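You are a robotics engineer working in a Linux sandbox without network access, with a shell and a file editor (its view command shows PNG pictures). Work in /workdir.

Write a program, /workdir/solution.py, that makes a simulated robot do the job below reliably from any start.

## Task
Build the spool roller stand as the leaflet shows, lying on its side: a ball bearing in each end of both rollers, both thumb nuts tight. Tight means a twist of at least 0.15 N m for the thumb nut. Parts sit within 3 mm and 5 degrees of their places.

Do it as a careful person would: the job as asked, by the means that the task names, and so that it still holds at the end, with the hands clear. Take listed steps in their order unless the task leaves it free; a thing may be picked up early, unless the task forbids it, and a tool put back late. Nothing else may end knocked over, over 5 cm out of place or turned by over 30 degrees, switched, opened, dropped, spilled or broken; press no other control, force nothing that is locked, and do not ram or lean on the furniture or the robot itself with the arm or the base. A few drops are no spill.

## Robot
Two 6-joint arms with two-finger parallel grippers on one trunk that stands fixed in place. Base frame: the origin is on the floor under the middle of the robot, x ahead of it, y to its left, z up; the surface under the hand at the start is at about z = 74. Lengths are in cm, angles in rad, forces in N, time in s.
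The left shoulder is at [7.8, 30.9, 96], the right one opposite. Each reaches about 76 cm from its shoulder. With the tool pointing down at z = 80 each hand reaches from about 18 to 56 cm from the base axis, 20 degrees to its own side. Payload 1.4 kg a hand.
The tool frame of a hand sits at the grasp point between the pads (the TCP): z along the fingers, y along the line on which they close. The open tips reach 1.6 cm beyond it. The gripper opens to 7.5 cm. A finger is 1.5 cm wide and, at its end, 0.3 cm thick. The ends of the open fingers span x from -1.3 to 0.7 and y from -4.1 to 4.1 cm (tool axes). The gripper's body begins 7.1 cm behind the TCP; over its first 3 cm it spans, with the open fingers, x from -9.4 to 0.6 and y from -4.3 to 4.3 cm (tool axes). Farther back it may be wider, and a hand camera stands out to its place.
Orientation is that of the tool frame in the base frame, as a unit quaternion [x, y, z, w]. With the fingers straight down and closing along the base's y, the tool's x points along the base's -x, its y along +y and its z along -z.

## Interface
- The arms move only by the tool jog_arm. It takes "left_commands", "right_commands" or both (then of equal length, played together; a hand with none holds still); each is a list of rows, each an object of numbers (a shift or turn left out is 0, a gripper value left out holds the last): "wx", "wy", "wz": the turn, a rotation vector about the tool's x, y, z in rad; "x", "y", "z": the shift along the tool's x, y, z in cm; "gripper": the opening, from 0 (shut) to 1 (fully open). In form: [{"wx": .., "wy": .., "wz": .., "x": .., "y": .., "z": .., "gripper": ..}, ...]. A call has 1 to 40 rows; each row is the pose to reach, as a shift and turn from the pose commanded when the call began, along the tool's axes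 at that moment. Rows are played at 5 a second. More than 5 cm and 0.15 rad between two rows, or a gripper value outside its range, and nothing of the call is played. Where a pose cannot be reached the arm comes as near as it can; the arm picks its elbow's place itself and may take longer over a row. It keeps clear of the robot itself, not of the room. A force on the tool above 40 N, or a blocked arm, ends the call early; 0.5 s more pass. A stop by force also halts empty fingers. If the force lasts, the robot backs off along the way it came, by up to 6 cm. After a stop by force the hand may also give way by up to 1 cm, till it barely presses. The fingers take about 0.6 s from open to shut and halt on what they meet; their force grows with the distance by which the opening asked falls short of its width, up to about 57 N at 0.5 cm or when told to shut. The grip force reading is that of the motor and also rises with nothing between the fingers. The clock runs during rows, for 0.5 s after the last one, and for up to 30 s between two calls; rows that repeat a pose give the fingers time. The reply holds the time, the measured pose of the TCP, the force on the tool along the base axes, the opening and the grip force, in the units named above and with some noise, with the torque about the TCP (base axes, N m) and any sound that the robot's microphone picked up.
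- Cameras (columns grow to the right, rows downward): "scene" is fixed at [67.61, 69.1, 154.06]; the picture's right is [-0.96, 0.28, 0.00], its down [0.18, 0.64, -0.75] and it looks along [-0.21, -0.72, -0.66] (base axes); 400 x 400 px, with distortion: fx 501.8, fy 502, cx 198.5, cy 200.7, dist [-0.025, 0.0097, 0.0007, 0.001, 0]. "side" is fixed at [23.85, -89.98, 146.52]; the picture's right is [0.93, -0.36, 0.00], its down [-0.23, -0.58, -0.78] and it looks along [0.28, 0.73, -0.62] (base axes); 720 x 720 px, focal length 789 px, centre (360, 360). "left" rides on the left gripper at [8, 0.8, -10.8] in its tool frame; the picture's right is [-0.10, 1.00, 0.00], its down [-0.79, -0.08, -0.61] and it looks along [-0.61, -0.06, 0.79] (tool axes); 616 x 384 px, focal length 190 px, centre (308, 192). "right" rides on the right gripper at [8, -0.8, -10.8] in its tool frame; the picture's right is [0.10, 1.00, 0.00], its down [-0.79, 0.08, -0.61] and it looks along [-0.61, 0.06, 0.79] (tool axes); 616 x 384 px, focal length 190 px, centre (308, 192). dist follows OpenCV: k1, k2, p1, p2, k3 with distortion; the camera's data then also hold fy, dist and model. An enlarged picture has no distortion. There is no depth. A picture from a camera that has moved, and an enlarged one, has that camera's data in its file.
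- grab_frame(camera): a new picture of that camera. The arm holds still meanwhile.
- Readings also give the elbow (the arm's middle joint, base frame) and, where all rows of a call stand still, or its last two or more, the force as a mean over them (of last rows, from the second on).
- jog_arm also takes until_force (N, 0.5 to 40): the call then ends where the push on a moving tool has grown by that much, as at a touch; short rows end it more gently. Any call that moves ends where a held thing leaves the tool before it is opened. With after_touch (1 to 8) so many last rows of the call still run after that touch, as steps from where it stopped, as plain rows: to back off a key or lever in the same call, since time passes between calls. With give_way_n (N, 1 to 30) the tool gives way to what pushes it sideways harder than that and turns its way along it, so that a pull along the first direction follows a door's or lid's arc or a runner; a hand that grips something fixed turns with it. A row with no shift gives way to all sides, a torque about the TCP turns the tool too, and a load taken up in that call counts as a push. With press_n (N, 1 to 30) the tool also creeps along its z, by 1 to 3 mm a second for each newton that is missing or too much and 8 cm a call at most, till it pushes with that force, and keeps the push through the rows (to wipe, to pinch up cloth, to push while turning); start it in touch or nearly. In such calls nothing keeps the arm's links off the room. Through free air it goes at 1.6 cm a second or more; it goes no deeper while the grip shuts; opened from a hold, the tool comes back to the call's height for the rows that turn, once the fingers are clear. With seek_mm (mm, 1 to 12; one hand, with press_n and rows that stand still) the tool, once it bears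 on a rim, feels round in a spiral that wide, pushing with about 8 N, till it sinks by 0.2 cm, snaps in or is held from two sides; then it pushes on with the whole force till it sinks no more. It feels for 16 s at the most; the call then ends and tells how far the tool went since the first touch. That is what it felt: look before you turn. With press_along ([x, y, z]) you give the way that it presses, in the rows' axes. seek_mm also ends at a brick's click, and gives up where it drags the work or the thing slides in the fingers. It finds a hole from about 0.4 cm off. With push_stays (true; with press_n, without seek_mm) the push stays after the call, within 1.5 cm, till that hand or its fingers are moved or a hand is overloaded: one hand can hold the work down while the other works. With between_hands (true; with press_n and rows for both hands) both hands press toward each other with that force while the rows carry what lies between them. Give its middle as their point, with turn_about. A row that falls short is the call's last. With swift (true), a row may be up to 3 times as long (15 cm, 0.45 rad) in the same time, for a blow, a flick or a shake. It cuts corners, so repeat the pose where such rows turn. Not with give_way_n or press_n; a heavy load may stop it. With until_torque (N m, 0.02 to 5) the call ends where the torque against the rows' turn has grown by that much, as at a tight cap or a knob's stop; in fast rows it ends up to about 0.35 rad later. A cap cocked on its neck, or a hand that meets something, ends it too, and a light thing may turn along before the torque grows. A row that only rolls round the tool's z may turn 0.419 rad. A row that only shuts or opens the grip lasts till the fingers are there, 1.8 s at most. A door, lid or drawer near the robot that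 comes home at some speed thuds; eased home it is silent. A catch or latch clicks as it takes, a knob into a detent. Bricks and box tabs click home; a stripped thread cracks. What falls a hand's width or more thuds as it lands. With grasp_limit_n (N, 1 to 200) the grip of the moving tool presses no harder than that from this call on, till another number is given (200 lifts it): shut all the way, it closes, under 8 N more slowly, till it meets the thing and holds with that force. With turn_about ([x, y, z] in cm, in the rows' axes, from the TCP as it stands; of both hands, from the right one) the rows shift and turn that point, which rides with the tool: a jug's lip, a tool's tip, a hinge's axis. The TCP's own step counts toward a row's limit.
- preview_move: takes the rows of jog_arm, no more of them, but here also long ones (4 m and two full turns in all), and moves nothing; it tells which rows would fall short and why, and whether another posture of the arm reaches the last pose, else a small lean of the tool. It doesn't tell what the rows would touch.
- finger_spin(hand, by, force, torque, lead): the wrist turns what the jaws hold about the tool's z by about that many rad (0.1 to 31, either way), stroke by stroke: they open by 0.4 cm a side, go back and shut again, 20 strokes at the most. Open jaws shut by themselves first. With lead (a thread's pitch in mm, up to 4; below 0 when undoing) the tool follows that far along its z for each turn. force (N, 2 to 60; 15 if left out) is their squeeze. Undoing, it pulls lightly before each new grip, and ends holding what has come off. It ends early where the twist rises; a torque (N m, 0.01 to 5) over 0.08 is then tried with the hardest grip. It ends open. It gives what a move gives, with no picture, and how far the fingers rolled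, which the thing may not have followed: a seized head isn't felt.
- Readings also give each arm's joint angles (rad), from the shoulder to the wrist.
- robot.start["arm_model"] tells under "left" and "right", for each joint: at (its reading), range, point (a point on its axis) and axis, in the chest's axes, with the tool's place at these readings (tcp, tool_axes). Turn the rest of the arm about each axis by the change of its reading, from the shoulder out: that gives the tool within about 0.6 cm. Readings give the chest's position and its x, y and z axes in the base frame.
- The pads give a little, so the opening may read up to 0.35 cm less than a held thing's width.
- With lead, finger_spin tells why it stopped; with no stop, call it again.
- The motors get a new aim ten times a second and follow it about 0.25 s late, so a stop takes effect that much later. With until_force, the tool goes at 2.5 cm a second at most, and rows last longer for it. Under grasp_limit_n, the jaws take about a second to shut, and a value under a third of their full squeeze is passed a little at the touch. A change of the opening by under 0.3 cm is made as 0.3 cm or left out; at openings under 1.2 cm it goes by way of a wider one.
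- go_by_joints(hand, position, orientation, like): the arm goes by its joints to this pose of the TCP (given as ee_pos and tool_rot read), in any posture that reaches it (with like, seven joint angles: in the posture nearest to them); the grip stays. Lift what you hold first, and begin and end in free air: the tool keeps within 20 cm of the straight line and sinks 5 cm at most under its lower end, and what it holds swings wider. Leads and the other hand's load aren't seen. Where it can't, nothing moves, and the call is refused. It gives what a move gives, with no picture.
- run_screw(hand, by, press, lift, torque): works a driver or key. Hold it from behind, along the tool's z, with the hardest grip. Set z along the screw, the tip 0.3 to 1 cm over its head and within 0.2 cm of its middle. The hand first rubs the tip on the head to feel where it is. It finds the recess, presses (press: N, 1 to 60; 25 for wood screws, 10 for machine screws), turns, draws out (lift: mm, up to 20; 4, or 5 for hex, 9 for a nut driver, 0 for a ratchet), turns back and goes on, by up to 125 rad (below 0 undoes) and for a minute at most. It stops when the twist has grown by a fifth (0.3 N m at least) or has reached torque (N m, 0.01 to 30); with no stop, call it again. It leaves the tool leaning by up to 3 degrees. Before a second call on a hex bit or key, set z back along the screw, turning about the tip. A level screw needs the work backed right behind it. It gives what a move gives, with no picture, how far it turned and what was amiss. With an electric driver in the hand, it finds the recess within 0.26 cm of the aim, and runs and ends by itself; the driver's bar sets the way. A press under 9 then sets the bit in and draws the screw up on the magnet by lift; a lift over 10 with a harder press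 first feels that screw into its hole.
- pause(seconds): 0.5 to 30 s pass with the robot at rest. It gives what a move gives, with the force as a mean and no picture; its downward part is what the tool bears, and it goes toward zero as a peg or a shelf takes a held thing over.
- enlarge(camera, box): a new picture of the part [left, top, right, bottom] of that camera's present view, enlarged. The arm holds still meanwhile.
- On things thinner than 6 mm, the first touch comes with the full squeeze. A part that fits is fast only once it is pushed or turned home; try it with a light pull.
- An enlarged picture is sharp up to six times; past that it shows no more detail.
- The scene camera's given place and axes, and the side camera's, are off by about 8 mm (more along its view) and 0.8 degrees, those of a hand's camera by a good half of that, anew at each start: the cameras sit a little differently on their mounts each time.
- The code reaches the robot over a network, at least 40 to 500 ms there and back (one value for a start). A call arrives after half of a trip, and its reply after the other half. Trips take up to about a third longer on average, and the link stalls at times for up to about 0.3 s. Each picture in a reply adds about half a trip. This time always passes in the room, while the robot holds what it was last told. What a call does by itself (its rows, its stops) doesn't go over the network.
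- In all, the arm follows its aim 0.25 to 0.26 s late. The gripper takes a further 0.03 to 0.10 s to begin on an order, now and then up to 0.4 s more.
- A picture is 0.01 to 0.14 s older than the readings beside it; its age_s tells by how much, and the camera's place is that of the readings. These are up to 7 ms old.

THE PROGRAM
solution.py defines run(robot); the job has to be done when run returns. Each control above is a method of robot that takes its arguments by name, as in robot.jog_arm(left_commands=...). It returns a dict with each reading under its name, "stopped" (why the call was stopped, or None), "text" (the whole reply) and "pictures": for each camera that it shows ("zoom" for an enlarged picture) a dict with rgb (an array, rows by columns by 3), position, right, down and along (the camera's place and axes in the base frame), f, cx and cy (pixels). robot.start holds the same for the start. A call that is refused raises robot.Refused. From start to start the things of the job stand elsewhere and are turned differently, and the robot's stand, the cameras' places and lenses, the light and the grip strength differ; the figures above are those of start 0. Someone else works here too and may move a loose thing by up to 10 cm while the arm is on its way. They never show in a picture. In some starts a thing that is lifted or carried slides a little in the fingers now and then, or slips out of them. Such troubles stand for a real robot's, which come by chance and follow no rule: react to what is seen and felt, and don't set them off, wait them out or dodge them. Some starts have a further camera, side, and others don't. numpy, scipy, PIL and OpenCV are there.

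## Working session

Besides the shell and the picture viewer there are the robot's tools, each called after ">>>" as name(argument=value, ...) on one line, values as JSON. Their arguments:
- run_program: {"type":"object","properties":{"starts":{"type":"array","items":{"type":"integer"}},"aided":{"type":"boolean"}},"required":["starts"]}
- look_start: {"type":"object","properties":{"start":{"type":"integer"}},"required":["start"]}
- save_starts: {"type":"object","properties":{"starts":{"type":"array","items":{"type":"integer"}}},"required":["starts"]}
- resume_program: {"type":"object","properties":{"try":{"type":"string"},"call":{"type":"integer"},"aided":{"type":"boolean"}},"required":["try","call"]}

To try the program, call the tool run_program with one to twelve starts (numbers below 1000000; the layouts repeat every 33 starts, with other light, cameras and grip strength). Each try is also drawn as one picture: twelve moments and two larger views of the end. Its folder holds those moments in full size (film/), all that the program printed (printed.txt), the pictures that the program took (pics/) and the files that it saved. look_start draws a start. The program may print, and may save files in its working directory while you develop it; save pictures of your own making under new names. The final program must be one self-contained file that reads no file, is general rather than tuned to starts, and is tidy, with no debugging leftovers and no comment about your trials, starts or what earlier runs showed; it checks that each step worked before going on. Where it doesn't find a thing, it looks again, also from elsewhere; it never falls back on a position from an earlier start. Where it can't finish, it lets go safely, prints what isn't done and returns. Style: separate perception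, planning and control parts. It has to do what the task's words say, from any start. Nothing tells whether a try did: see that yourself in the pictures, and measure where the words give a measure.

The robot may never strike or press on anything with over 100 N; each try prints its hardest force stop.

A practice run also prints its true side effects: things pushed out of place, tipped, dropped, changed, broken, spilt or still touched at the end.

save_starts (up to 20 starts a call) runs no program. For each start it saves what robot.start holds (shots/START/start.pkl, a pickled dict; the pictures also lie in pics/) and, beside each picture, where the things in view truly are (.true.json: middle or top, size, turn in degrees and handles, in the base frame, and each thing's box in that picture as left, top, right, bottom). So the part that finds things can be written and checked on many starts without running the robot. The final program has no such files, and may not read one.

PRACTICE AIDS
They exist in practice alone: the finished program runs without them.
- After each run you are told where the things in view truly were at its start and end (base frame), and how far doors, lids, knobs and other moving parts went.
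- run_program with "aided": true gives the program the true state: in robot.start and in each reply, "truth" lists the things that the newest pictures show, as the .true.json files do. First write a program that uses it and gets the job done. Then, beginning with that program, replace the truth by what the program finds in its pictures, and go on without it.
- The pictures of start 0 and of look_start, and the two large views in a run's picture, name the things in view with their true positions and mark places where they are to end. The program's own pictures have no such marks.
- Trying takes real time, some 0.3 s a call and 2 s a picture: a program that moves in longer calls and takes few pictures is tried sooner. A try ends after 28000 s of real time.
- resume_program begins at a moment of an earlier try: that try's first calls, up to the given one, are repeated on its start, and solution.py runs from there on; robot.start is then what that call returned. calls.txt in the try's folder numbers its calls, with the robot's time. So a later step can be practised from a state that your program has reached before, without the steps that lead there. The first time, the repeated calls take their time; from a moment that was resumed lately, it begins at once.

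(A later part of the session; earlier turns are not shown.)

```bash
cd /workdir && cat src/a_base.py src/b_shapes.py src/b_zchain.py
```

```text
"""Builds the spool roller stand with two soft arms that are guided by their hand cameras.

The file has five parts: geometry, perception, planning, control and the job itself.
Lengths are in cm, angles in rad, and poses are 4 x 4 matrices.
"""
import itertools
from dataclasses import dataclass, replace

import cv2
import numpy as np
from scipy.linalg import block_diag
from scipy.spatial import ConvexHull
from scipy.spatial.transform import Rotation

# ======================================================================================
# Geometry
# ======================================================================================

UP = np.array([0.0, 0.0, 1.0])
HANDS = ("left", "right")
SIDES = {"left": 1, "right": -1}
OTHER = {"left": "right", "right": "left"}
DEG = np.pi / 180


def unit(v):
    v = np.asarray(v, float)
    return v / np.maximum(np.linalg.norm(v, axis=-1, keepdims=True), 1e-12)


def norm(v):
    return float(np.linalg.norm(v))


def wrap(angle, period=2 * np.pi):
    return (angle + period / 2) % period - period / 2


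def rot(vector):
    return cv2.Rodrigues(np.asarray(vector, float))[0]


def rot_z(angle):
    return rot([0.0, 0.0, angle])


def rot_vector(matrix):
    return Rotation.from_matrix(matrix).as_rotvec()


def nearest_rotation(matrix):
    return Rotation.from_matrix(matrix).as_matrix()


def turn_between(a, b):
    """The smallest rotation that takes direction a to direction b."""
    a, b = unit(a), unit(b)
    axis = np.cross(a, b)
    return rot(unit(axis) * np.arctan2(norm(axis), a @ b))


def angle_between(a, b):
    return float(np.arccos(np.clip(unit(a) @ unit(b), -1, 1)))


def pose(position=(0, 0, 0), rotation=None):
    result = np.eye(4)
    result[:3, 3] = position
    if rotation is not None:
        result[:3, :3] = rotation
    return result


def inv(p):
    return pose(-p[:3, :3].T @ p[:3, 3], p[:3, :3].T)


def apply(p, points):
    return np.asarray(points, float) @ p[:3, :3].T + p[:3, 3]


def shifted(p, shift):
    return pose(p[:3, 3] + shift, p[:3, :3])


def difference(a, b):
    """Shift and turn from pose a to pose b, in the axes of a."""
    step = inv(a) @ b
    return np.r_[step[:3, 3], rot_vector(step[:3, :3])]


def stepped(p, step):
    return p @ pose(step[:3], rot(step[3:]))


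def blend(a, b, share):
    return stepped(a, difference(a, b) * share)


def heading(p):
    return float(np.arctan2(p[1, 0], p[0, 0]))


def lean(p):
    return angle_between(p[:3, 2], UP)


def upright(p):
    """The same pose with its z axis turned to the vertical."""
    return pose(p[:3, 3], turn_between(p[:3, 2], UP) @ p[:3, :3])


# ======================================================================================
# Geometry: the shapes of the parts, each with its origin in the middle of its underside
# ======================================================================================

TOP, BOTTOM = (0, 90), (0, -90)


@dataclass
class Edges:
    """Points on edges, with the way the edge runs and the way a colour channel rises across it."""
    points: np.ndarray
    tangents: np.ndarray
    rising: np.ndarray
    channels: np.ndarray
    weights: np.ndarray
    play: np.ndarray              # how far a loose part may have the edge out of place

    @staticmethod
    def of(points, tangents, rising, channel, weight=1.0):
        count = len(points)
        return Edges(points, np.broadcast_to(tangents, (count, 3)), np.broadcast_to(rising, (count, 3)),
                     np.full(count, CHANNEL_INDEX[channel]), np.full(count, float(weight)), np.zeros(count))

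    @staticmethod
    def join(pieces):
        return Edges(*(np.concatenate([getattr(p, name) for p in pieces]) for name in Edges.__annotations__))

    def subset(self, keep):
        return Edges(*(getattr(self, name)[keep] for name in Edges.__annotations__))

    def moved(self, where):
        turn = where[:3, :3].T
        return replace(self, points=apply(where, self.points), tangents=self.tangents @ turn, rising=self.rising @ turn)


@dataclass
class Block:
    """A convex solid: the planes of its faces, and points spread over its skin."""
    normals: np.ndarray
    offsets: np.ndarray
    skin: np.ndarray

    @staticmethod
    def box(low, high):
        grid = np.array(list(itertools.product(*(spaced(a, b) for a, b in zip(low, high)))))
        skin = grid[np.any(np.isclose(grid, low) | np.isclose(grid, high), axis=1)]
        return Block(np.vstack([np.eye(3), -np.eye(3)]), np.r_[high, -np.asarray(low, float)], skin)

    @staticmethod
    def column(radius, bottom, top, centre=(0, 0), sides=16):
        normals = radial(np.arange(sides) * 2 * np.pi / sides)
        offsets = normals[:, :2] @ centre + radius * np.cos(np.pi / sides)
        skin = np.vstack([circle(radius, z, centre, int(6 + 8 * radius))[0] for z in spaced(bottom, top)])
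        return Block(np.vstack([normals, UP, -UP]), np.r_[offsets, top, -bottom], skin)

    @staticmethod
    def hull(corners):
        planes = np.unique(ConvexHull(corners).equations.round(6), axis=0)
        return Block(planes[:, :3], -planes[:, 3], np.array(corners, float))

    def grown(self, margin):
        return Block(self.normals, self.offsets + margin, self.skin)

    def moved(self, where):
        normals = self.normals @ where[:3, :3].T
        return Block(normals, self.offsets + normals @ where[:3, 3], apply(where, self.skin))

    def distance(self, points):
        """A lower bound of each point's distance, below zero inside."""
        return (points @ self.normals.T - self.offsets).max(-1)

    def blocks(self, eye, points):
        """Whether the solid lies between the eye and each point."""
        room = self.offsets - 0.015 - self.normals @ eye
        rate = (points - eye) @ self.normals.T
        share = room / np.where(np.abs(rate) < 1e-9, 1e-9, rate)
        enter = np.where(rate < 0, share, 0).max(-1)
        leave = np.where(rate >= 0, share, 1).min(-1)
        return enter < leave


def spaced(low, high, spacing=0.7):
    return np.linspace(low, high, 1 + int(np.ceil((high - low) / spacing)))


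def radial(angles):
    return np.stack([np.cos(angles), np.sin(angles), np.zeros_like(angles)], -1)


def circle(radius, height, centre=(0, 0), count=48):
    """A level circle as its points and their outward directions."""
    outward = radial((np.arange(count) + 0.5) * 2 * np.pi / count)
    return outward * radius + [centre[0], centre[1], height], outward


def rectangle(half_x, half_y, height, corner=0.1, spacing=0.25):
    """The straight sides of a level rectangle as their points and outward directions."""
    points, outward = [], []
    for axis, sign in itertools.product((0, 1), (-1, 1)):
        half = (half_x, half_y)
        reach = half[1 - axis] - corner
        side = np.full((max(3, int(2 * reach / spacing)), 3), float(height))
        side[:, axis], side[:, 1 - axis] = sign * half[axis], np.linspace(-reach, reach, len(side))
        points.append(side)
        outward.append(np.tile(sign * np.eye(3)[axis], (len(side), 1)))
    return np.vstack(points), np.vstack(outward)


def facing(eye, points, normals):
    return np.einsum("ni,ni->n", unit(eye - points), np.broadcast_to(normals, points.shape))


def marking(eye, outline, channel, inward=True, weight=1.0, face=UP):
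    """An outline on a level face, across which the channel rises inward or outward."""
    points, outward = outline
    edges = Edges.of(points, np.cross(UP, outward), -outward if inward else outward, channel, weight)
    return edges.subset(facing(eye, points, face) > 0.1)


def rim(eye, outline, slopes, channel, sign=1, weight=1.0):
    """Those parts of a rim that stand out against what lies behind.

    slopes tells how many degrees the normals of the rim's two faces point above the level.
    """
    points, outward = outline
    first, second = (outward * np.cos(s * DEG) + UP * np.sin(s * DEG) for s in slopes)
    edges = Edges.of(points, np.cross(UP, outward), -sign * unit(first + second), channel, weight)
    return edges.subset(facing(eye, points, first) * facing(eye, points, second) < 0)


def flanks(eye, radius, bottom, top, channel, centre=(0, 0), sign=1, weight=1.0, spacing=0.2):
    """The two lines along which an upright cylinder ends for the eye."""
    away = eye[:2] - centre
    bearing, spread = np.arctan2(away[1], away[0]), np.arccos(min(1.0, radius / max(norm(away), 1e-6)))
    heights = np.linspace(bottom, top, max(3, int((top - bottom) / spacing)))
    outward = np.repeat(radial(np.array([bearing - spread, bearing + spread])), len(heights), axis=0)
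    points = outward * radius + [centre[0], centre[1], 0] + np.tile(heights, 2)[:, None] * UP
    return Edges.of(points, UP, -sign * outward, channel, weight).subset(np.full(len(points), spread > 0.5))


def box_outline(eye, low, high, channel, skip=None, spacing=0.15):
    """The silhouette of a box, without the edges of the face whose normal is skip."""
    pieces = []
    for axis, signs in itertools.product(range(3), itertools.product((-1, 1), repeat=2)):
        others = [k for k in range(3) if k != axis]
        normals = [sign * np.eye(3)[k] for k, sign in zip(others, signs)]
        if skip is not None and any(n @ skip > 0.5 for n in normals):
            continue
        points = np.zeros((max(2, int((high[axis] - low[axis]) / spacing)), 3))
        points[:, axis] = np.linspace(low[axis] + 0.12, high[axis] - 0.12, len(points))
        for k, sign in zip(others, signs):
            points[:, k] = high[k] if sign > 0 else low[k]
        edges = Edges.of(points, np.eye(3)[axis], -normals[0] - normals[1], channel)
        pieces.append(edges.subset(facing(eye, points, normals[0]) * facing(eye, points, normals[1]) < 0))
    return Edges.join(pieces)


class Shape:
    """What all parts have: solids, the edges that an eye sees, and the turns that leave them the same."""
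    name: str
    height: float
    solids: list
    rests = (0.0,)                # heights above the bench at which it may be found
    symmetry = np.pi              # the smallest turn that changes nothing; 0 for a round part
    play = 0.08                   # how far it may be out of place on the stand
    fit_error = (0.015, 0.002)    # how well its edges can give its place and its attitude

    def edges(self, eye):
        raise NotImplementedError

    def skin(self):
        return np.vstack([solid.skin for solid in self.solids])

    def solids_at(self, where, margin=0.0):
        return [solid.grown(margin).moved(where) for solid in self.solids]

    def against_background(self, eye, edges, solids):
        behind = edges.points + unit(edges.points - eye) * 30
        covered = np.zeros(len(behind), bool)
        for solid in solids:
            covered |= solid.blocks(eye, behind)
        return edges.subset(~covered)


class Plate(Shape):
    length, width, thickness = 15.0, 5.0, 0.8
    slot = (3.07, 0.87)
    pitch = 5.2                   # from the middle to each axle
    axles = ((-pitch, 0.0), (pitch, 0.0))
    slab = Block.box((-7.5, -2.5, 0), (7.5, 2.5, 0.8))

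    def slab_edges(self, eye):
        top, bottom = (rectangle(self.length / 2, self.width / 2, z, 0.6) for z in (self.thickness, 0))
        slot = rectangle(self.slot[0] / 2, self.slot[1] / 2, self.thickness, 0.12, 0.15)
        return [rim(eye, top, TOP, "orange"), rim(eye, bottom, BOTTOM, "orange", weight=0.6),
                marking(eye, slot, "bright", inward=False)]


class SidePlate(Plate):
    name, height, rests, play = "side plate", 0.8, (1.2, 0.0), 0.04
    hole_radius = 0.436
    solids = [Plate.slab]

    def edges(self, eye):
        holes = [marking(eye, circle(self.hole_radius, self.height, c, 16), "bright", False) for c in self.axles]
        return Edges.join(self.slab_edges(eye) + holes)


class AxlePlate(Plate):
    name, height = "axle plate", 10.15
    thread, radius, chamfer, flat = 8.6, 0.4, 0.13, 0.305
    solids = [Plate.slab] + [Block.column(0.38, 0.8, 10.0, c) for c in Plate.axles]

    def tip_edges(self, eye):
        pieces = []
        for centre in self.axles:
            shoulder = self.height - self.chamfer
            pieces += [flanks(eye, self.radius, self.thread + 0.3, shoulder - 0.05, "steel", centre, spacing=0.12),
                       rim(eye, circle(self.radius, shoulder, centre, 32), (0, 45), "steel"),
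                       rim(eye, circle(self.radius - self.chamfer, self.height, centre, 24), (45, 90), "steel")]
        return pieces

    def edges(self, eye):
        return Edges.join(self.slab_edges(eye) + self.tip_edges(eye))


class Bearing(Shape):
    name, height, rests, symmetry, play = "bearing", 0.7, (1.6, 0.0), 0, 0.03
    fit_error = (0.03, 0.015)
    radius = 1.1
    seal = (0.617, 0.933)
    solids = [Block.column(1.1, 0, 0.7)]

    def edges(self, eye):
        return Edges.join([marking(eye, circle(self.seal[1], self.height), "red"),
                           marking(eye, circle(self.seal[0], self.height, count=32), "red", inward=False)])


class Roller(Shape):
    name, height, symmetry = "roller", 7.4, 0
    fit_error = (0.03, 0.004)
    radius, flange_radius, flange, mouth = 1.5, 1.9, 0.3, 1.2
    solids = [Block.column(1.5, 0, 7.4), Block.column(1.9, 0, 0.3), Block.column(1.9, 7.1, 7.4)]

    def edges(self, eye):
        pieces = [flanks(eye, self.radius, self.flange + 0.2, self.height - self.flange - 0.2, "pale"),
                  marking(eye, circle(self.mouth, self.height, count=40), "bright", inward=False)]
        for bottom in (0, self.height - self.flange):
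            for z, face in ((bottom, BOTTOM), (bottom + self.flange, TOP)):
                edges = rim(eye, circle(self.flange_radius, z, count=64), face, "pale")
                pieces.append(self.against_background(eye, edges, self.solids[:1]))
        return Edges.join(pieces)


class Brace(Shape):
    name, height, rests = "cross brace", 9.1, (0.5,)
    fit_error = (0.03, 0.006)
    width, thickness = 4.2, 0.8
    tab_width, tab = 3.0, 0.7
    solids = [Block.box((-2.1, -0.4, 0.7), (2.1, 0.4, 8.4)), Block.box((-1.5, -0.4, 0.1), (1.5, 0.4, 9.0))]

    def edges(self, eye):
        x, y, tab_x = self.width / 2, self.thickness / 2, self.tab_width / 2
        edges = Edges.join([box_outline(eye, (-x, -y, self.tab), (x, y, self.height - self.tab), "blue"),
                            box_outline(eye, (-tab_x, -y, self.height - self.tab), (tab_x, y, self.height - 0.08),
                                        "blue", skip=-UP)])
        return self.against_background(eye, edges, [solid.grown(-0.05) for solid in self.solids])


class Nut(Shape):
    name, height, symmetry = "thumb nut", 1.4, 0
    fit_error = (0.04, 0.02)
    radius, boss, bore = 1.4, 0.4, 0.43
    start, seat, lead = 10.05, 9.3, 0.125      # heights on the stand at which its thread takes and ends
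    solids = [Block.column(1.4, 0.4, 1.4), Block.column(0.7, 0, 0.4)]

    def edges(self, eye):
        return Edges.join([rim(eye, circle(self.radius, self.height, count=64), TOP, "dark"),
                           rim(eye, circle(self.radius, self.boss, count=64), BOTTOM, "dark"),
                           flanks(eye, self.radius + 0.03, self.boss + 0.1, self.height - 0.1, "dark", weight=0.5),
                           marking(eye, circle(self.bore, self.height, count=16), "dark")])


SIDE_PLATE, AXLE_PLATE, BEARING, ROLLER, BRACE, NUT = SidePlate(), AxlePlate(), Bearing(), Roller(), Brace(), Nut()


class Stand(AxlePlate):
    """The axle plate with the parts that are on it so far, each as its shape and its pose on the plate."""

    def __init__(self, parts=()):
        self.parts = list(parts)
        self.solids = AXLE_PLATE.solids + [s for shape, seat in self.parts for s in shape.solids_at(seat)]

    def edges(self, eye):
        pieces = self.slab_edges(eye)
        shapes = [shape for shape, _ in self.parts]
        if ROLLER not in shapes or SIDE_PLATE in shapes:
            pieces += self.tip_edges(eye)
        else:
            pieces += [marking(eye, circle(self.flat, self.height, centre, 24), "bright") for centre in self.axles]
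        for part in self.parts:
            shape, seat = part
            edges = shape.edges(apply(inv(seat), eye)).moved(seat)
            if shape in (ROLLER, BRACE):
                edges = edges.subset(edges.channels != CHANNEL_INDEX["bright"])
                behind = [s for other in self.parts if other is not part and other[0] in (ROLLER, BRACE)
                          for s in other[0].solids_at(other[1], 0.15)]
                edges = self.against_background(eye, edges, behind)
            if shape is SIDE_PLATE:
                edges = edges.subset(edges.channels == CHANNEL_INDEX["orange"])
            pieces.append(replace(edges, weights=edges.weights * (0.014 / shape.play) ** 2, play=edges.play + shape.play))
        return Edges.join(pieces)


class FingerOutline(Shape):
    """The fingers as their own camera sees them, dark against the bench; the origin is the TCP."""
    solids = []
    lines = (((0.51, 0.06, 1.45), (0.56, 0.16, 1.45), (0, 0, 1), 3),          # from, to, way out, points
             ((0.54, 0.35, 1.06), (0.55, 0.77, -1.32), (0, 1, 0), 20),
             ((0.59, 1.01, -1.95), (0.61, 1.73, -3.7), (0, 1, 0), 16),
             ((0.32, 0.0, 1.47), (-0.38, 0.0, 1.47), (0, -1, 0), 6),
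             ((-0.96, 0.0, 1.12), (-2.85, 0.0, -1.47), (0, -1, 0), 16))

    def __init__(self, opening):
        self.opening = opening

    def edges(self, eye):
        pieces = []
        for side, (first, last, way_out, count) in itertools.product((-1, 1), self.lines):
            if way_out[1] < 0 and side * eye[1] > self.opening / 2 - 0.3:
                continue
            mirror = np.array([1, side, 1])
            points = (np.linspace(first, last, count) + [0, self.opening / 2, 0]) * mirror
            pieces.append(Edges.of(points, unit(points[-1] - points[0]), way_out * mirror, "bright",
                                   3 if way_out[2] else 1))
        return Edges.join(pieces)


FINGERTIPS = np.array([0.0, 0.0, 1.2])
FINGER_SECTIONS = ((1.6, -0.7, 0.6, 0.3), (-1.5, -3.2, 0.7, 0.8), (-4.7, -8.5, 0.7, 2.2), (-7.1, -9.5, 0.7, 2.8))
GRIPPER_BODY = Block.box((-9.4, -4.6, -14), (0.7, 4.6, -6.8))
HAND_CAMERA = Block.box((0, -2.8, -14), (10.5, 2.8, -8.8))
WRIST = Block.box((-16, -4.5, -28), (0, 4.5, -13))


def finger_corners(section, side):
    z, back, front, thickness = section
    return [(x, side * y, z) for x in (back, front) for y in (0, thickness)]


FINGERS = {side: [Block.hull(finger_corners(a, side) + finger_corners(b, side))
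                  for a, b in itertools.pairwise(FINGER_SECTIONS)] for side in (-1, 1)}


def gripper_solids(opening):
    """The fingers and their body, in the tool's axes."""
    return [solid.moved(pose((0, side * opening / 2, 0))) for side in (-1, 1) for solid in FINGERS[side]] + [GRIPPER_BODY]


# ======================================================================================
# Geometry: the arms
# ======================================================================================

def skew(v):
    return np.cross(np.eye(3), v)


def poses(positions, rotations):
    """Like pose, for any number of them."""
    result = np.zeros(np.shape(rotations)[:-2] + (4, 4))
    result[..., :3, :3], result[..., :3, 3], result[..., 3, 3] = rotations, positions, 1
    return result


class Chain:
    """The kinematics of one arm as its readings describe it; all methods take whole batches."""

    def __init__(self, start, hand):
        model = start["arm_model"][hand]
        chest = pose(start["chest position"], nearest_rotation(np.transpose(start["chest axes"])))
        used = [i for i, (low, high) in enumerate(model["range"]) if high > low]
        self.home = np.array(model["at"])[used]
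        self.low, self.high = np.array(model["range"])[used].T
        self.points = apply(chest, np.array(model["point"])[used])
        self.axes = unit(np.array(model["axis"])[used] @ chest[:3, :3].T)
        self.tool = chest @ pose(model["tcp"], nearest_rotation(np.transpose(model["tool_axes"])))
        self.shoulder = self.points[0]
        self.generators = np.zeros((len(used), 4, 4))
        for generator, axis, point in zip(self.generators, self.axes, self.points):
            generator[:3, :3], generator[:3, 3] = skew(axis), np.cross(point, axis)

    def links(self, joints):
        """How each link has moved from its home; the links are the first axis of the result."""
        turns = np.moveaxis(np.asarray(joints) - self.home, -1, 0)[..., None, None]
        steps = [np.eye(4) + np.sin(t) * g + (1 - np.cos(t)) * (g @ g) for t, g in zip(turns, self.generators)]
        return np.array(list(itertools.accumulate(steps, np.matmul)))

    def forward(self, joints):
        return self.links(joints)[-1] @ self.tool

    def motion(self, joints):
        """The tool's pose, and the shift and turn that each joint gives the tool's point."""
        links = self.links(joints)
        tool = links[-1] @ self.tool
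        axes = np.einsum("j...ab,jb->j...a", links[..., :3, :3], self.axes)
        points = np.einsum("j...ab,jb->j...a", links[..., :3, :3], self.points) + links[..., :3, 3]
        return tool, np.moveaxis(np.concatenate([np.cross(axes, tool[..., :3, 3] - points), axes], -1), 0, -1)

    def bearing(self, points):
        away = np.asarray(points)[..., :2] - self.shoulder[:2]
        return np.arctan2(away[..., 1], away[..., 0])

    def seed(self, targets):
        """The home posture, swung round to each target and rolled like it."""
        joints = np.tile(self.home, (len(targets), 1))
        swing = wrap(self.bearing(targets[:, :3, 3]) - self.bearing(self.tool[:3, 3]))
        joints[:, 0] += swing * np.sign(self.axes[0, 2])
        turn = np.swapaxes(self.forward(joints)[:, :3, :3], 1, 2) @ targets[:, :3, :3]
        roll = np.arctan2(turn[:, 1, 0] - turn[:, 0, 1], turn[:, 0, 0] + turn[:, 1, 1])
        joints[:, -1] = wrap(joints[:, -1] + roll * np.sign(self.axes[-1] @ self.tool[:3, 2]))
        return joints

    def inverse(self, targets, seed=None):
        """The joints for each target, whatever their limits, and whether they do reach it."""
        batch = np.reshape(targets, (-1, 4, 4))
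        joints = self.seed(batch) if seed is None else np.array(np.broadcast_to(seed, (len(batch), 6)))
        scale = np.array([1, 1, 1, 20, 20, 20])
        busy = np.arange(len(batch))
        for _ in range(25):
            tool, motion = self.motion(joints[busy])
            turn = Rotation.from_matrix(batch[busy, :3, :3] @ np.swapaxes(tool[:, :3, :3], 1, 2)).as_rotvec()
            miss = np.hstack([batch[busy, :3, 3] - tool[:, :3, 3], turn]) * scale
            off = np.abs(miss).max(1) > 1e-3
            busy, miss, motion = busy[off], miss[off], motion[off] * scale[:, None]
            if not len(busy):
                break
            back = np.swapaxes(motion, 1, 2)
            step = np.linalg.solve(back @ motion + 0.3 * np.eye(6), back @ miss[..., None])[..., 0]
            joints[busy] += step / np.maximum(1, np.abs(step).max(1, keepdims=True) / 0.4)
        shape = np.shape(targets)[:-2]
        return joints.reshape(shape + (6,)), ~np.isin(np.arange(len(batch)), busy).reshape(shape)

    def room(self, joints):
        """How far the joint that is nearest to a limit is from it."""
        return np.minimum(joints - self.low, self.high - joints).min(-1)
```

```bash
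cd /workdir && cat src/c_vision.py src/d_belief.py
```

```text
# ======================================================================================
# Perception: pictures, and fitting a shape to the edges in them
# ======================================================================================

WOOD = np.array([1.0, 0.72, 0.39])
CHANNELS = {                      # weights on red, green and blue once the bench has the colour WOOD
    "orange": (1.0, -1.39, 0.0),
    "red": (1.0, -0.5, -0.5),
    "blue": (-0.8, 0.0, 0.8),
    "pale": (-0.39, 0.0, 1.0),
    "steel": (-0.39, 0.0, 1.0),
    "bright": (0.5, 0.4, 0.1),
    "dark": (0.5, 0.4, 0.1),
}
CHANNEL_INDEX = {name: i for i, name in enumerate(CHANNELS)}


def camera_pose(data):
    return pose(data["position"], nearest_rotation(np.column_stack([data["right"], data["down"], data["along"]])))


def colour_gains(rgb):
    """The factors that give the bench in this picture the colour WOOD."""
    colours = rgb.reshape(-1, 3) + 1.0
    redder, yellower = np.log(colours[:, 0] / colours[:, 1]), np.log(colours[:, 1] / colours[:, 2])
    wooden = (redder > 0.05) & (redder < 0.55) & (yellower > 0.4) & (yellower < 0.95) & (colours[:, 0] > 60)
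    return WOOD / np.median(colours[wooden] if wooden.any() else colours, axis=0)


class Picture:
    """A picture with its camera's pose and its colours scaled to those of the bench."""

    def __init__(self, data, gains):
        self.rgb = data["rgb"].astype(np.float32) * gains.astype(np.float32)
        self.pose = camera_pose(data)
        self.f = float(data["f"])
        self.centre = np.array([data["cx"], data["cy"]], float) - 0.5
        self.size = np.array(self.rgb.shape[1::-1])
        self.channels = self.rgb @ np.array(list(CHANNELS.values()), np.float32).T
        steel, dark = (self.channels[..., CHANNEL_INDEX[name]] for name in ("steel", "dark"))
        steel[:], dark[:] = steel.clip(None, 0.22), -np.sqrt(dark + 0.01)
        self.blockers = []
        self.known_gradients = {}

    def project(self, points):
        local = apply(inv(self.pose), points)
        return self.centre + self.f * local[..., :2] / np.maximum(local[..., 2:], 0.1)

    def ray(self, pixels):
        flat = (np.asarray(pixels, float) - self.centre) / self.f
        return unit(np.concatenate([flat, np.ones_like(flat[..., :1])], -1)) @ self.pose[:3, :3].T

    def on_level(self, pixels, height):
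        """Where the rays through these pixels meet a level plane."""
        rays = self.ray(pixels)
        reach = (height - self.pose[2, 3]) / np.minimum(rays[..., 2:], -1e-3)
        return self.pose[:3, 3] + rays * reach

    def holds(self, pixels, margin=2):
        return np.all((pixels >= margin) & (pixels <= self.size - 1 - margin), axis=-1)

    def sample(self, pixels, image=None):
        image = self.rgb if image is None else image
        grid = np.asarray(pixels, np.float32).reshape(len(pixels), -1, 2)
        values = cv2.remap(image, grid[..., 0], grid[..., 1], cv2.INTER_LINEAR, borderMode=cv2.BORDER_REPLICATE)
        return values.reshape(np.shape(pixels)[:-1] + image.shape[2:])

    def gradients(self, blur):
        """For each pixel and channel, the rise across an edge that is about blur pixels wide."""
        if blur not in self.known_gradients:
            smooth = cv2.GaussianBlur(self.channels, (0, 0), blur)
            self.known_gradients[blur] = np.stack(np.gradient(smooth, axis=(1, 0)), -1) * 2.5 * blur
        return self.known_gradients[blur]

    def sees(self, points, blockers=()):
        """Which of these points lie in the picture and behind none of the solids."""
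        eye = self.pose[:3, 3]
        seen = self.holds(self.project(points)) & ((points - eye) @ self.pose[:3, 2] > 1)
        for solid in itertools.chain(self.blockers, blockers):
            seen[seen] = ~solid.blocks(eye, points[seen])
        return seen


@dataclass
class Fit:
    pose: np.ndarray
    spread: np.ndarray            # covariance of the shift and turn, in the shape's axes
    matched: np.ndarray           # for each edge point in view, whether it lies on an edge
    channels: np.ndarray          # and its colour channel

    def good(self, share=0.6, count=20, channel=None):
        matched = self.matches(channel)
        return matched.sum() >= max(count, share * len(matched))

    def matches(self, channel=None):
        return self.matched if channel is None else self.matched[self.channels == CHANNEL_INDEX[channel]]


def edge_offsets(picture, pixels, normals, channels, reach):
    """Along each normal, the offset of the likeliest rising edge within reach, and whether there is one."""
    stride = max(0.5, reach.max() / 12)
    steps = np.arange(-reach.max() - 2, reach.max() + 2.01, stride)
    sideways = np.array([-1.5, 0.0, 1.5])[:, None] * np.stack([-normals[:, 1], normals[:, 0]], -1)[:, None]
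    grid = pixels[:, None, None] + steps[:, None, None] * normals[:, None, None] + sideways[:, None]
    profiles = np.zeros(grid.shape[:2], np.float32)
    for channel in np.unique(channels):
        rows = channels == channel
        profiles[rows] = picture.sample(grid[rows], picture.channels[..., channel]).mean(-1)
    blur = max(0.8 / stride, 0.8)
    taps = np.arange(-int(3 * blur + 0.5), int(3 * blur + 0.5) + 1)
    kernel = taps * np.exp(-0.5 * (taps / blur) ** 2)
    rise = cv2.filter2D(profiles, -1, (kernel / kernel[taps > 0].sum())[None].astype(np.float32),
                        borderType=cv2.BORDER_REPLICATE)
    middle = rise[:, 1:-1]
    peaks = (middle > rise[:, :-2]) & (middle >= rise[:, 2:]) & (middle > 0.02)
    merit = np.where(peaks, np.sqrt(np.clip(middle, 0, 0.25)) * np.exp(-0.5 * (steps[1:-1] / reach[:, None]) ** 2), 0)
    best = merit.argmax(1) + 1
    rows = np.arange(len(best))
    before, at, after = rise[rows, best - 1], rise[rows, best], rise[rows, best + 1]
    offsets = steps[best] + stride * 0.5 * (before - after) / np.minimum(before - 2 * at + after, -1e-9)
    return offsets, merit.max(1) > 0


@dataclass
class Outline:
    """The edge points of a shape as a picture would show them."""
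    edges: Edges
    pixels: np.ndarray
    normals: np.ndarray
    slopes: np.ndarray            # pixels along the normal for each shift and turn of the shape
    scale: float                  # pixels per cm


def outline_in(picture, shape, where, blockers=()):
    to_camera = inv(picture.pose) @ where
    eye = inv(to_camera)[:3, 3]
    edges = shape.edges(eye)
    seen = picture.sees(apply(where, edges.points), blockers)
    for solid in shape.solids:
        seen[seen] = ~solid.blocks(eye, edges.points[seen])
    if seen.sum() < 3:
        return None
    edges = edges.subset(seen)
    local = apply(to_camera, edges.points)
    pixels = picture.centre + picture.f * local[:, :2] / local[:, 2:]
    slope = np.zeros((len(local), 2, 3))
    slope[:, 0, 0] = slope[:, 1, 1] = 1
    slope[:, :, 2] = -local[:, :2] / local[:, 2:]
    slope = (picture.f / local[:, 2])[:, None, None] * slope @ to_camera[:3, :3]
    along = unit(np.einsum("nij,nj->ni", slope, edges.tangents))
    normals = np.stack([-along[:, 1], along[:, 0]], -1)
    normals *= np.sign(np.einsum("ni,nij,nj->n", normals, slope, edges.rising) + 1e-12)[:, None]
    push = np.einsum("ni,nij->nj", normals, slope)
    slopes = np.hstack([push, np.cross(edges.points, push)])
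    return Outline(edges, pixels, normals, slopes, picture.f / np.median(local[:, 2]))


def measure_edges(shape, where, picture, reach_cm, blockers):
    """For the shape's edge points in view: offsets to the picture's edges, and how a step changes them."""
    outline = outline_in(picture, shape, where, blockers)
    if outline is None:
        return None
    reach = np.maximum(2.0, (reach_cm + outline.edges.play) * outline.scale + 2 * (outline.edges.play > 0))
    offsets, found = edge_offsets(picture, outline.pixels, outline.normals, outline.edges.channels, reach)
    return offsets, found, outline.slopes, outline.edges.weights, outline.edges.channels, reach


def search_shape(shape, picture, guesses, radius, blockers=(), grain=0.12):
    """Slides each guess's outline over the picture by up to radius; gives the best pose and its score."""
    best = guesses[0], 0.0
    for guess in guesses:
        outline = outline_in(picture, shape, guess, blockers)
        if outline is None:
            continue
        stride = max(1.0, grain * outline.scale)
        gradients = picture.gradients(round(stride))
        span = np.arange(-int(radius * outline.scale / stride), int(radius * outline.scale / stride) + 1) * stride
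        shifts = np.stack(np.meshgrid(span, span), -1).reshape(-1, 2)
        shifts = shifts[np.hypot(*shifts.T) <= span[-1] + 1e-6]
        some = slice(None, None, 1 + len(outline.pixels) // 150)
        spots = np.clip(np.round(outline.pixels[some] + shifts[:, None]).astype(int), 0, picture.size - 1)
        local = gradients[spots[..., 1], spots[..., 0], outline.edges.channels[some]]
        across = np.einsum("snk,nk->sn", local, outline.normals[some])
        score = (np.clip(across / 0.08, 0, 1) * (across / (np.hypot(local[..., 0], local[..., 1]) + 1e-6)) ** 4).mean(1)
        score *= 1 - 0.1 * np.square(shifts).sum(1) / max(span[-1] ** 2, 1)
        if score.max() > best[1]:
            anchor = apply(guess, outline.edges.points.mean(0))
            moved = picture.on_level(picture.project(anchor) + shifts[score.argmax()], anchor[2])
            best = shifted(guess, moved - anchor), float(score.max())
    return best


def fit_shape(shape, pictures, guess, doubt, reach=0.6, blockers=(), start=None):
    """Moves a shape from a guessed pose onto the edges in the pictures.

    doubt is the covariance of the guess: three shifts and three turns in the shape's axes.
    reach is how far from its edges the search starts.
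    """
    stiffness = np.linalg.inv(doubt)
    where = guess if start is None else start
    result = Fit(where, doubt, np.zeros(0, bool), np.zeros(0, int))
    reaches = [r for r in reach * 0.6 ** np.arange(10) if r > 0.1] + [0.08, 0.05]
    for reach_cm in [reach] + reaches:
        found = [measure_edges(shape, where, p, reach_cm, blockers) for p in pictures]
        found = [m for m in found if m is not None]
        if not found:
            return result
        offsets, valid, slopes, weights, channels, limit = (np.concatenate(column) for column in zip(*found))
        drift = difference(guess, where)
        step = np.zeros(6)
        for share in (1.5, 1.0, 0.7, 0.5):
            width = np.maximum(limit * share, 1.2)
            misses = offsets - slopes @ step
            trust = weights * valid * np.clip(1 - (misses / width) ** 2, 0, 1) ** 2 / np.maximum(0.5 * width, 0.9) ** 2
            information = slopes.T @ (slopes * trust[:, None]) + stiffness
            step = np.linalg.solve(information, slopes.T @ (trust * offsets) - stiffness @ drift)
        where = stepped(where, step)
        close = valid & (np.abs(offsets - slopes @ step) < np.maximum(0.4 * limit, 1.0))
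        result = Fit(where, np.linalg.inv(information), close, channels)
    return result


def doubt_of(*deviations):
    return np.diag(np.square(np.hstack(deviations), dtype=float))


def find_shape(shape, pictures, guess, doubt, blockers=()):
    """Fits a shape, after a coarse search if the guess may be far off."""
    shift, turn = (np.sqrt(np.linalg.eigvalsh(doubt[k:k + 3, k:k + 3])[-1]) for k in (0, 3))
    radius = np.linalg.norm(shape.skin(), axis=1).max()
    if shift + turn * radius < 0.15:
        return fit_shape(shape, pictures, guess, doubt, 0.3, blockers)
    steps = int(min(2.5 * np.sqrt(doubt[5, 5]), shape.symmetry / 2) / (4 * DEG))
    guesses = [guess @ pose(rotation=rot_z(k * 4 * DEG)) for k in range(-steps, steps + 1)]
    start, _ = search_shape(shape, pictures[0], guesses, np.clip(3 * shift, 0.5, 4.0), blockers)
    return fit_shape(shape, pictures, guess, doubt, np.clip(2 * turn * radius, 0.3, 0.8), blockers, start)


def locate_camera(picture, nominal, opening):
    """The camera's true pose in the tool's axes, from the outline of the fingers."""
    fingers = FingerOutline(opening)
    picture.pose, picture.blockers = nominal, []
    span = np.arange(-1.4, 1.41, 0.07)
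    shifts = np.stack(np.meshgrid(span, span), -1).reshape(-1, 2)
    gradients = picture.gradients(2)[:, :, CHANNEL_INDEX["bright"]]
    best, start = 0.0, np.eye(4)
    for depth in np.arange(-2.0, 2.01, 0.25):
        guess = pose(nominal[:3, 2] * depth)
        outline = outline_in(picture, fingers, guess)
        spots = np.clip(np.round(outline.pixels + shifts[:, None] * outline.scale).astype(int), 0, picture.size - 1)
        score = np.clip((gradients[spots[..., 1], spots[..., 0]] * outline.normals).sum(-1) / 0.15, 0, 1).mean(1)
        if score.max() > best:
            best, start = score.max(), shifted(guess, nominal[:3, :2] @ shifts[score.argmax()])
    fit = fit_shape(fingers, [picture], np.eye(4), doubt_of([1.0] * 3, [0.003] * 3), 0.2, start=start)
    return inv(fit.pose) @ nominal if fit.good(0.75) else None


# ======================================================================================
# Perception: where the hands and the things truly are
# ======================================================================================

BENCH = 74.0


@dataclass(eq=False)
class Thing:
    """A part that stands or lies somewhere."""
    shape: Shape
    pose: np.ndarray

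    @property
    def place(self):
        return self.pose[:3, 3]


@dataclass
class Load:
    """A part in the fingers, with its pose in the tool's axes."""
    shape: Shape
    pose: np.ndarray
    width: float


def carried(lever, axes):
    """Maps a shift and turn at one point, in base axes, to those at a point lever away, in the given axes."""
    return np.block([[axes.T, -axes.T @ skew(lever)], [np.zeros((3, 3)), axes.T]])


class Belief:
    """A Kalman filter over the errors of both arms' readings and the poses of the things on the bench."""

    ARM_DOUBT = np.array([[0.03, 0.03, 0.03, 0.045, 0.045, 0.055],      # the zero of each joint
                          [0.0, 0.02, 0.02, 0.03, 0.03, 0.03],          # how it sags under the hand's weight
                          [0.003, 0.003, 0.003, 0.004, 0.004, 0.004],   # its error in the present posture alone
                          [0.7, 0.7, 0.7, 0.012, 0.014, 0.002],         # shift and turn of the shoulder
                          [0.15, 0.15, 0.15, 0.008, 0.008, 0.008]])     # and of the fingers on the wrist
    JOINT_NOISE = np.array([0.0015, 0.001, 0.001, 0.0015, 0.0015, 0.0015])
    HAND_WEIGHT_AT = np.array([-4.5, 0.0, -14.0])

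    def __init__(self, start):
        self.chains = {hand: Chain(start, hand) for hand in HANDS}
        self.joints = {hand: chain.home.copy() for hand, chain in self.chains.items()}
        self.errors = {hand: np.zeros_like(self.ARM_DOUBT) for hand in HANDS}
        self.openings = {hand: float(start[hand + "_width"]) for hand in HANDS}
        self.loads = dict.fromkeys(HANDS)
        self.things = []
        self.slots = {}
        self.covariance = np.zeros((0, 0))
        for hand in HANDS:
            self.open_slot(hand, self.ARM_DOUBT.ravel())

    def open_slot(self, key, deviations):
        size = len(self.covariance)
        self.slots[key] = np.arange(size, size + len(deviations))
        self.covariance = block_diag(self.covariance, doubt_of(deviations))

    # ---- the arms

    def levers(self, tool, motion):
        arm = tool[..., :3, :3] @ self.HAND_WEIGHT_AT
        return (motion[..., 4, :] * arm[..., :1] - motion[..., 3, :] * arm[..., 1:2] - motion[..., 2, :]) / 40

    def ends(self, hand):
        """The corrections that stand before and behind the arm's chain."""
        shoulder = pose(self.chains[hand].shoulder)
        return stepped(shoulder, self.errors[hand][3]) @ inv(shoulder), stepped(np.eye(4), self.errors[hand][4])

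    def bend(self, hand, joints):
        zero, sag, local = self.errors[hand][:3]
        return zero + local + sag * self.levers(*self.chains[hand].motion(joints))

    def tool(self, hand, joints=None):
        """The tool's true pose at these readings of the joints, or at the present ones."""
        joints = self.joints[hand] if joints is None else joints
        before, behind = self.ends(hand)
        return before @ self.chains[hand].forward(joints + self.bend(hand, joints)) @ behind

    def joints_for(self, hand, targets, seed=None):
        """The readings at which the tool truly has these poses, and the room that they leave to the limits."""
        before, behind = self.ends(hand)
        bent, reached = self.chains[hand].inverse(inv(before) @ targets @ inv(behind), seed)
        joints = bent - self.bend(hand, bent - self.bend(hand, bent))
        return joints, np.where(reached, self.chains[hand].room(joints), -1.0)

    def arm_moved(self, hand, joints):
        local = self.slots[hand][12:18]
        keep = np.exp(-norm(joints - self.joints[hand]) / 0.6)
        self.joints[hand] = joints
        self.errors[hand][2] *= keep
        self.covariance[local] *= keep
        self.covariance[:, local] *= keep
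        self.covariance[local, local] += (1 - keep ** 2) * self.ARM_DOUBT[2] ** 2 + self.JOINT_NOISE ** 2

    def arm_pushed(self, hand):
        """A load bends the arm in ways that its readings do not show."""
        local = self.slots[hand][12:18]
        self.covariance[local, local] += self.ARM_DOUBT[2] ** 2

    # ---- the things

    def add(self, shape, where, shift=2.0, turn=0.2):
        thing = Thing(shape, where)
        self.open_slot(thing, [shift, shift, 0.02, 0.002, 0.002, turn if shape.symmetry else 1e-4])
        self.things.append(thing)
        return thing

    def remove(self, thing):
        self.things.remove(thing)
        gone = self.slots.pop(thing)
        self.covariance = np.delete(np.delete(self.covariance, gone, 0), gone, 1)
        self.slots = {key: slot - len(gone) * (slot > gone[0]) for key, slot in self.slots.items()}

    def loosen(self, thing, shift, turn):
        """The thing may have been moved by about so much."""
        level = self.slots[thing][[0, 1, 5]]
        self.covariance[level, level] += np.square([shift, shift, turn if thing.shape.symmetry else 0])

    def all(self, shape):
        return [thing for thing in self.things if thing.shape is shape]

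    def expectation(self, hand, thing):
        """How each unknown moves the thing as this hand's camera sees it, and how far that may be off in all."""
        tool, motion = self.chains[hand].motion(self.joints[hand] + self.bend(hand, self.joints[hand]))
        at_tool = np.hstack([motion, motion * self.levers(tool, motion), motion,
                             carried(tool[:3, 3] - self.chains[hand].shoulder, np.eye(3)),
                             block_diag(tool[:3, :3], tool[:3, :3])])
        slopes = np.zeros((6, len(self.covariance)))
        slopes[:, self.slots[hand]] = -carried(thing.place - tool[:3, 3], thing.pose[:3, :3]) @ at_tool
        slopes[:, self.slots[thing]] = np.eye(6)
        return slopes, slopes @ self.covariance @ slopes.T + doubt_of(np.repeat(thing.shape.fit_error, 3))

    def correct(self, hand, thing, fit):
        """Takes in a fit that began from the expectation; refuses one that is too unlikely."""
        slopes, doubt = self.expectation(hand, thing)
        step = difference(thing.pose, fit.pose)
        if step @ np.linalg.solve(doubt, step) > 45:
            return False
        gain = np.linalg.solve(doubt, slopes @ self.covariance).T
        change = gain @ step
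        self.covariance -= gain @ (doubt - fit.spread) @ gain.T
        self.covariance = (self.covariance + self.covariance.T) / 2
        for each in HANDS:
            self.errors[each] += change[self.slots[each]].reshape(self.ARM_DOUBT.shape)
        for each in self.things:
            each.pose = stepped(each.pose, change[self.slots[each]])
        return True
```

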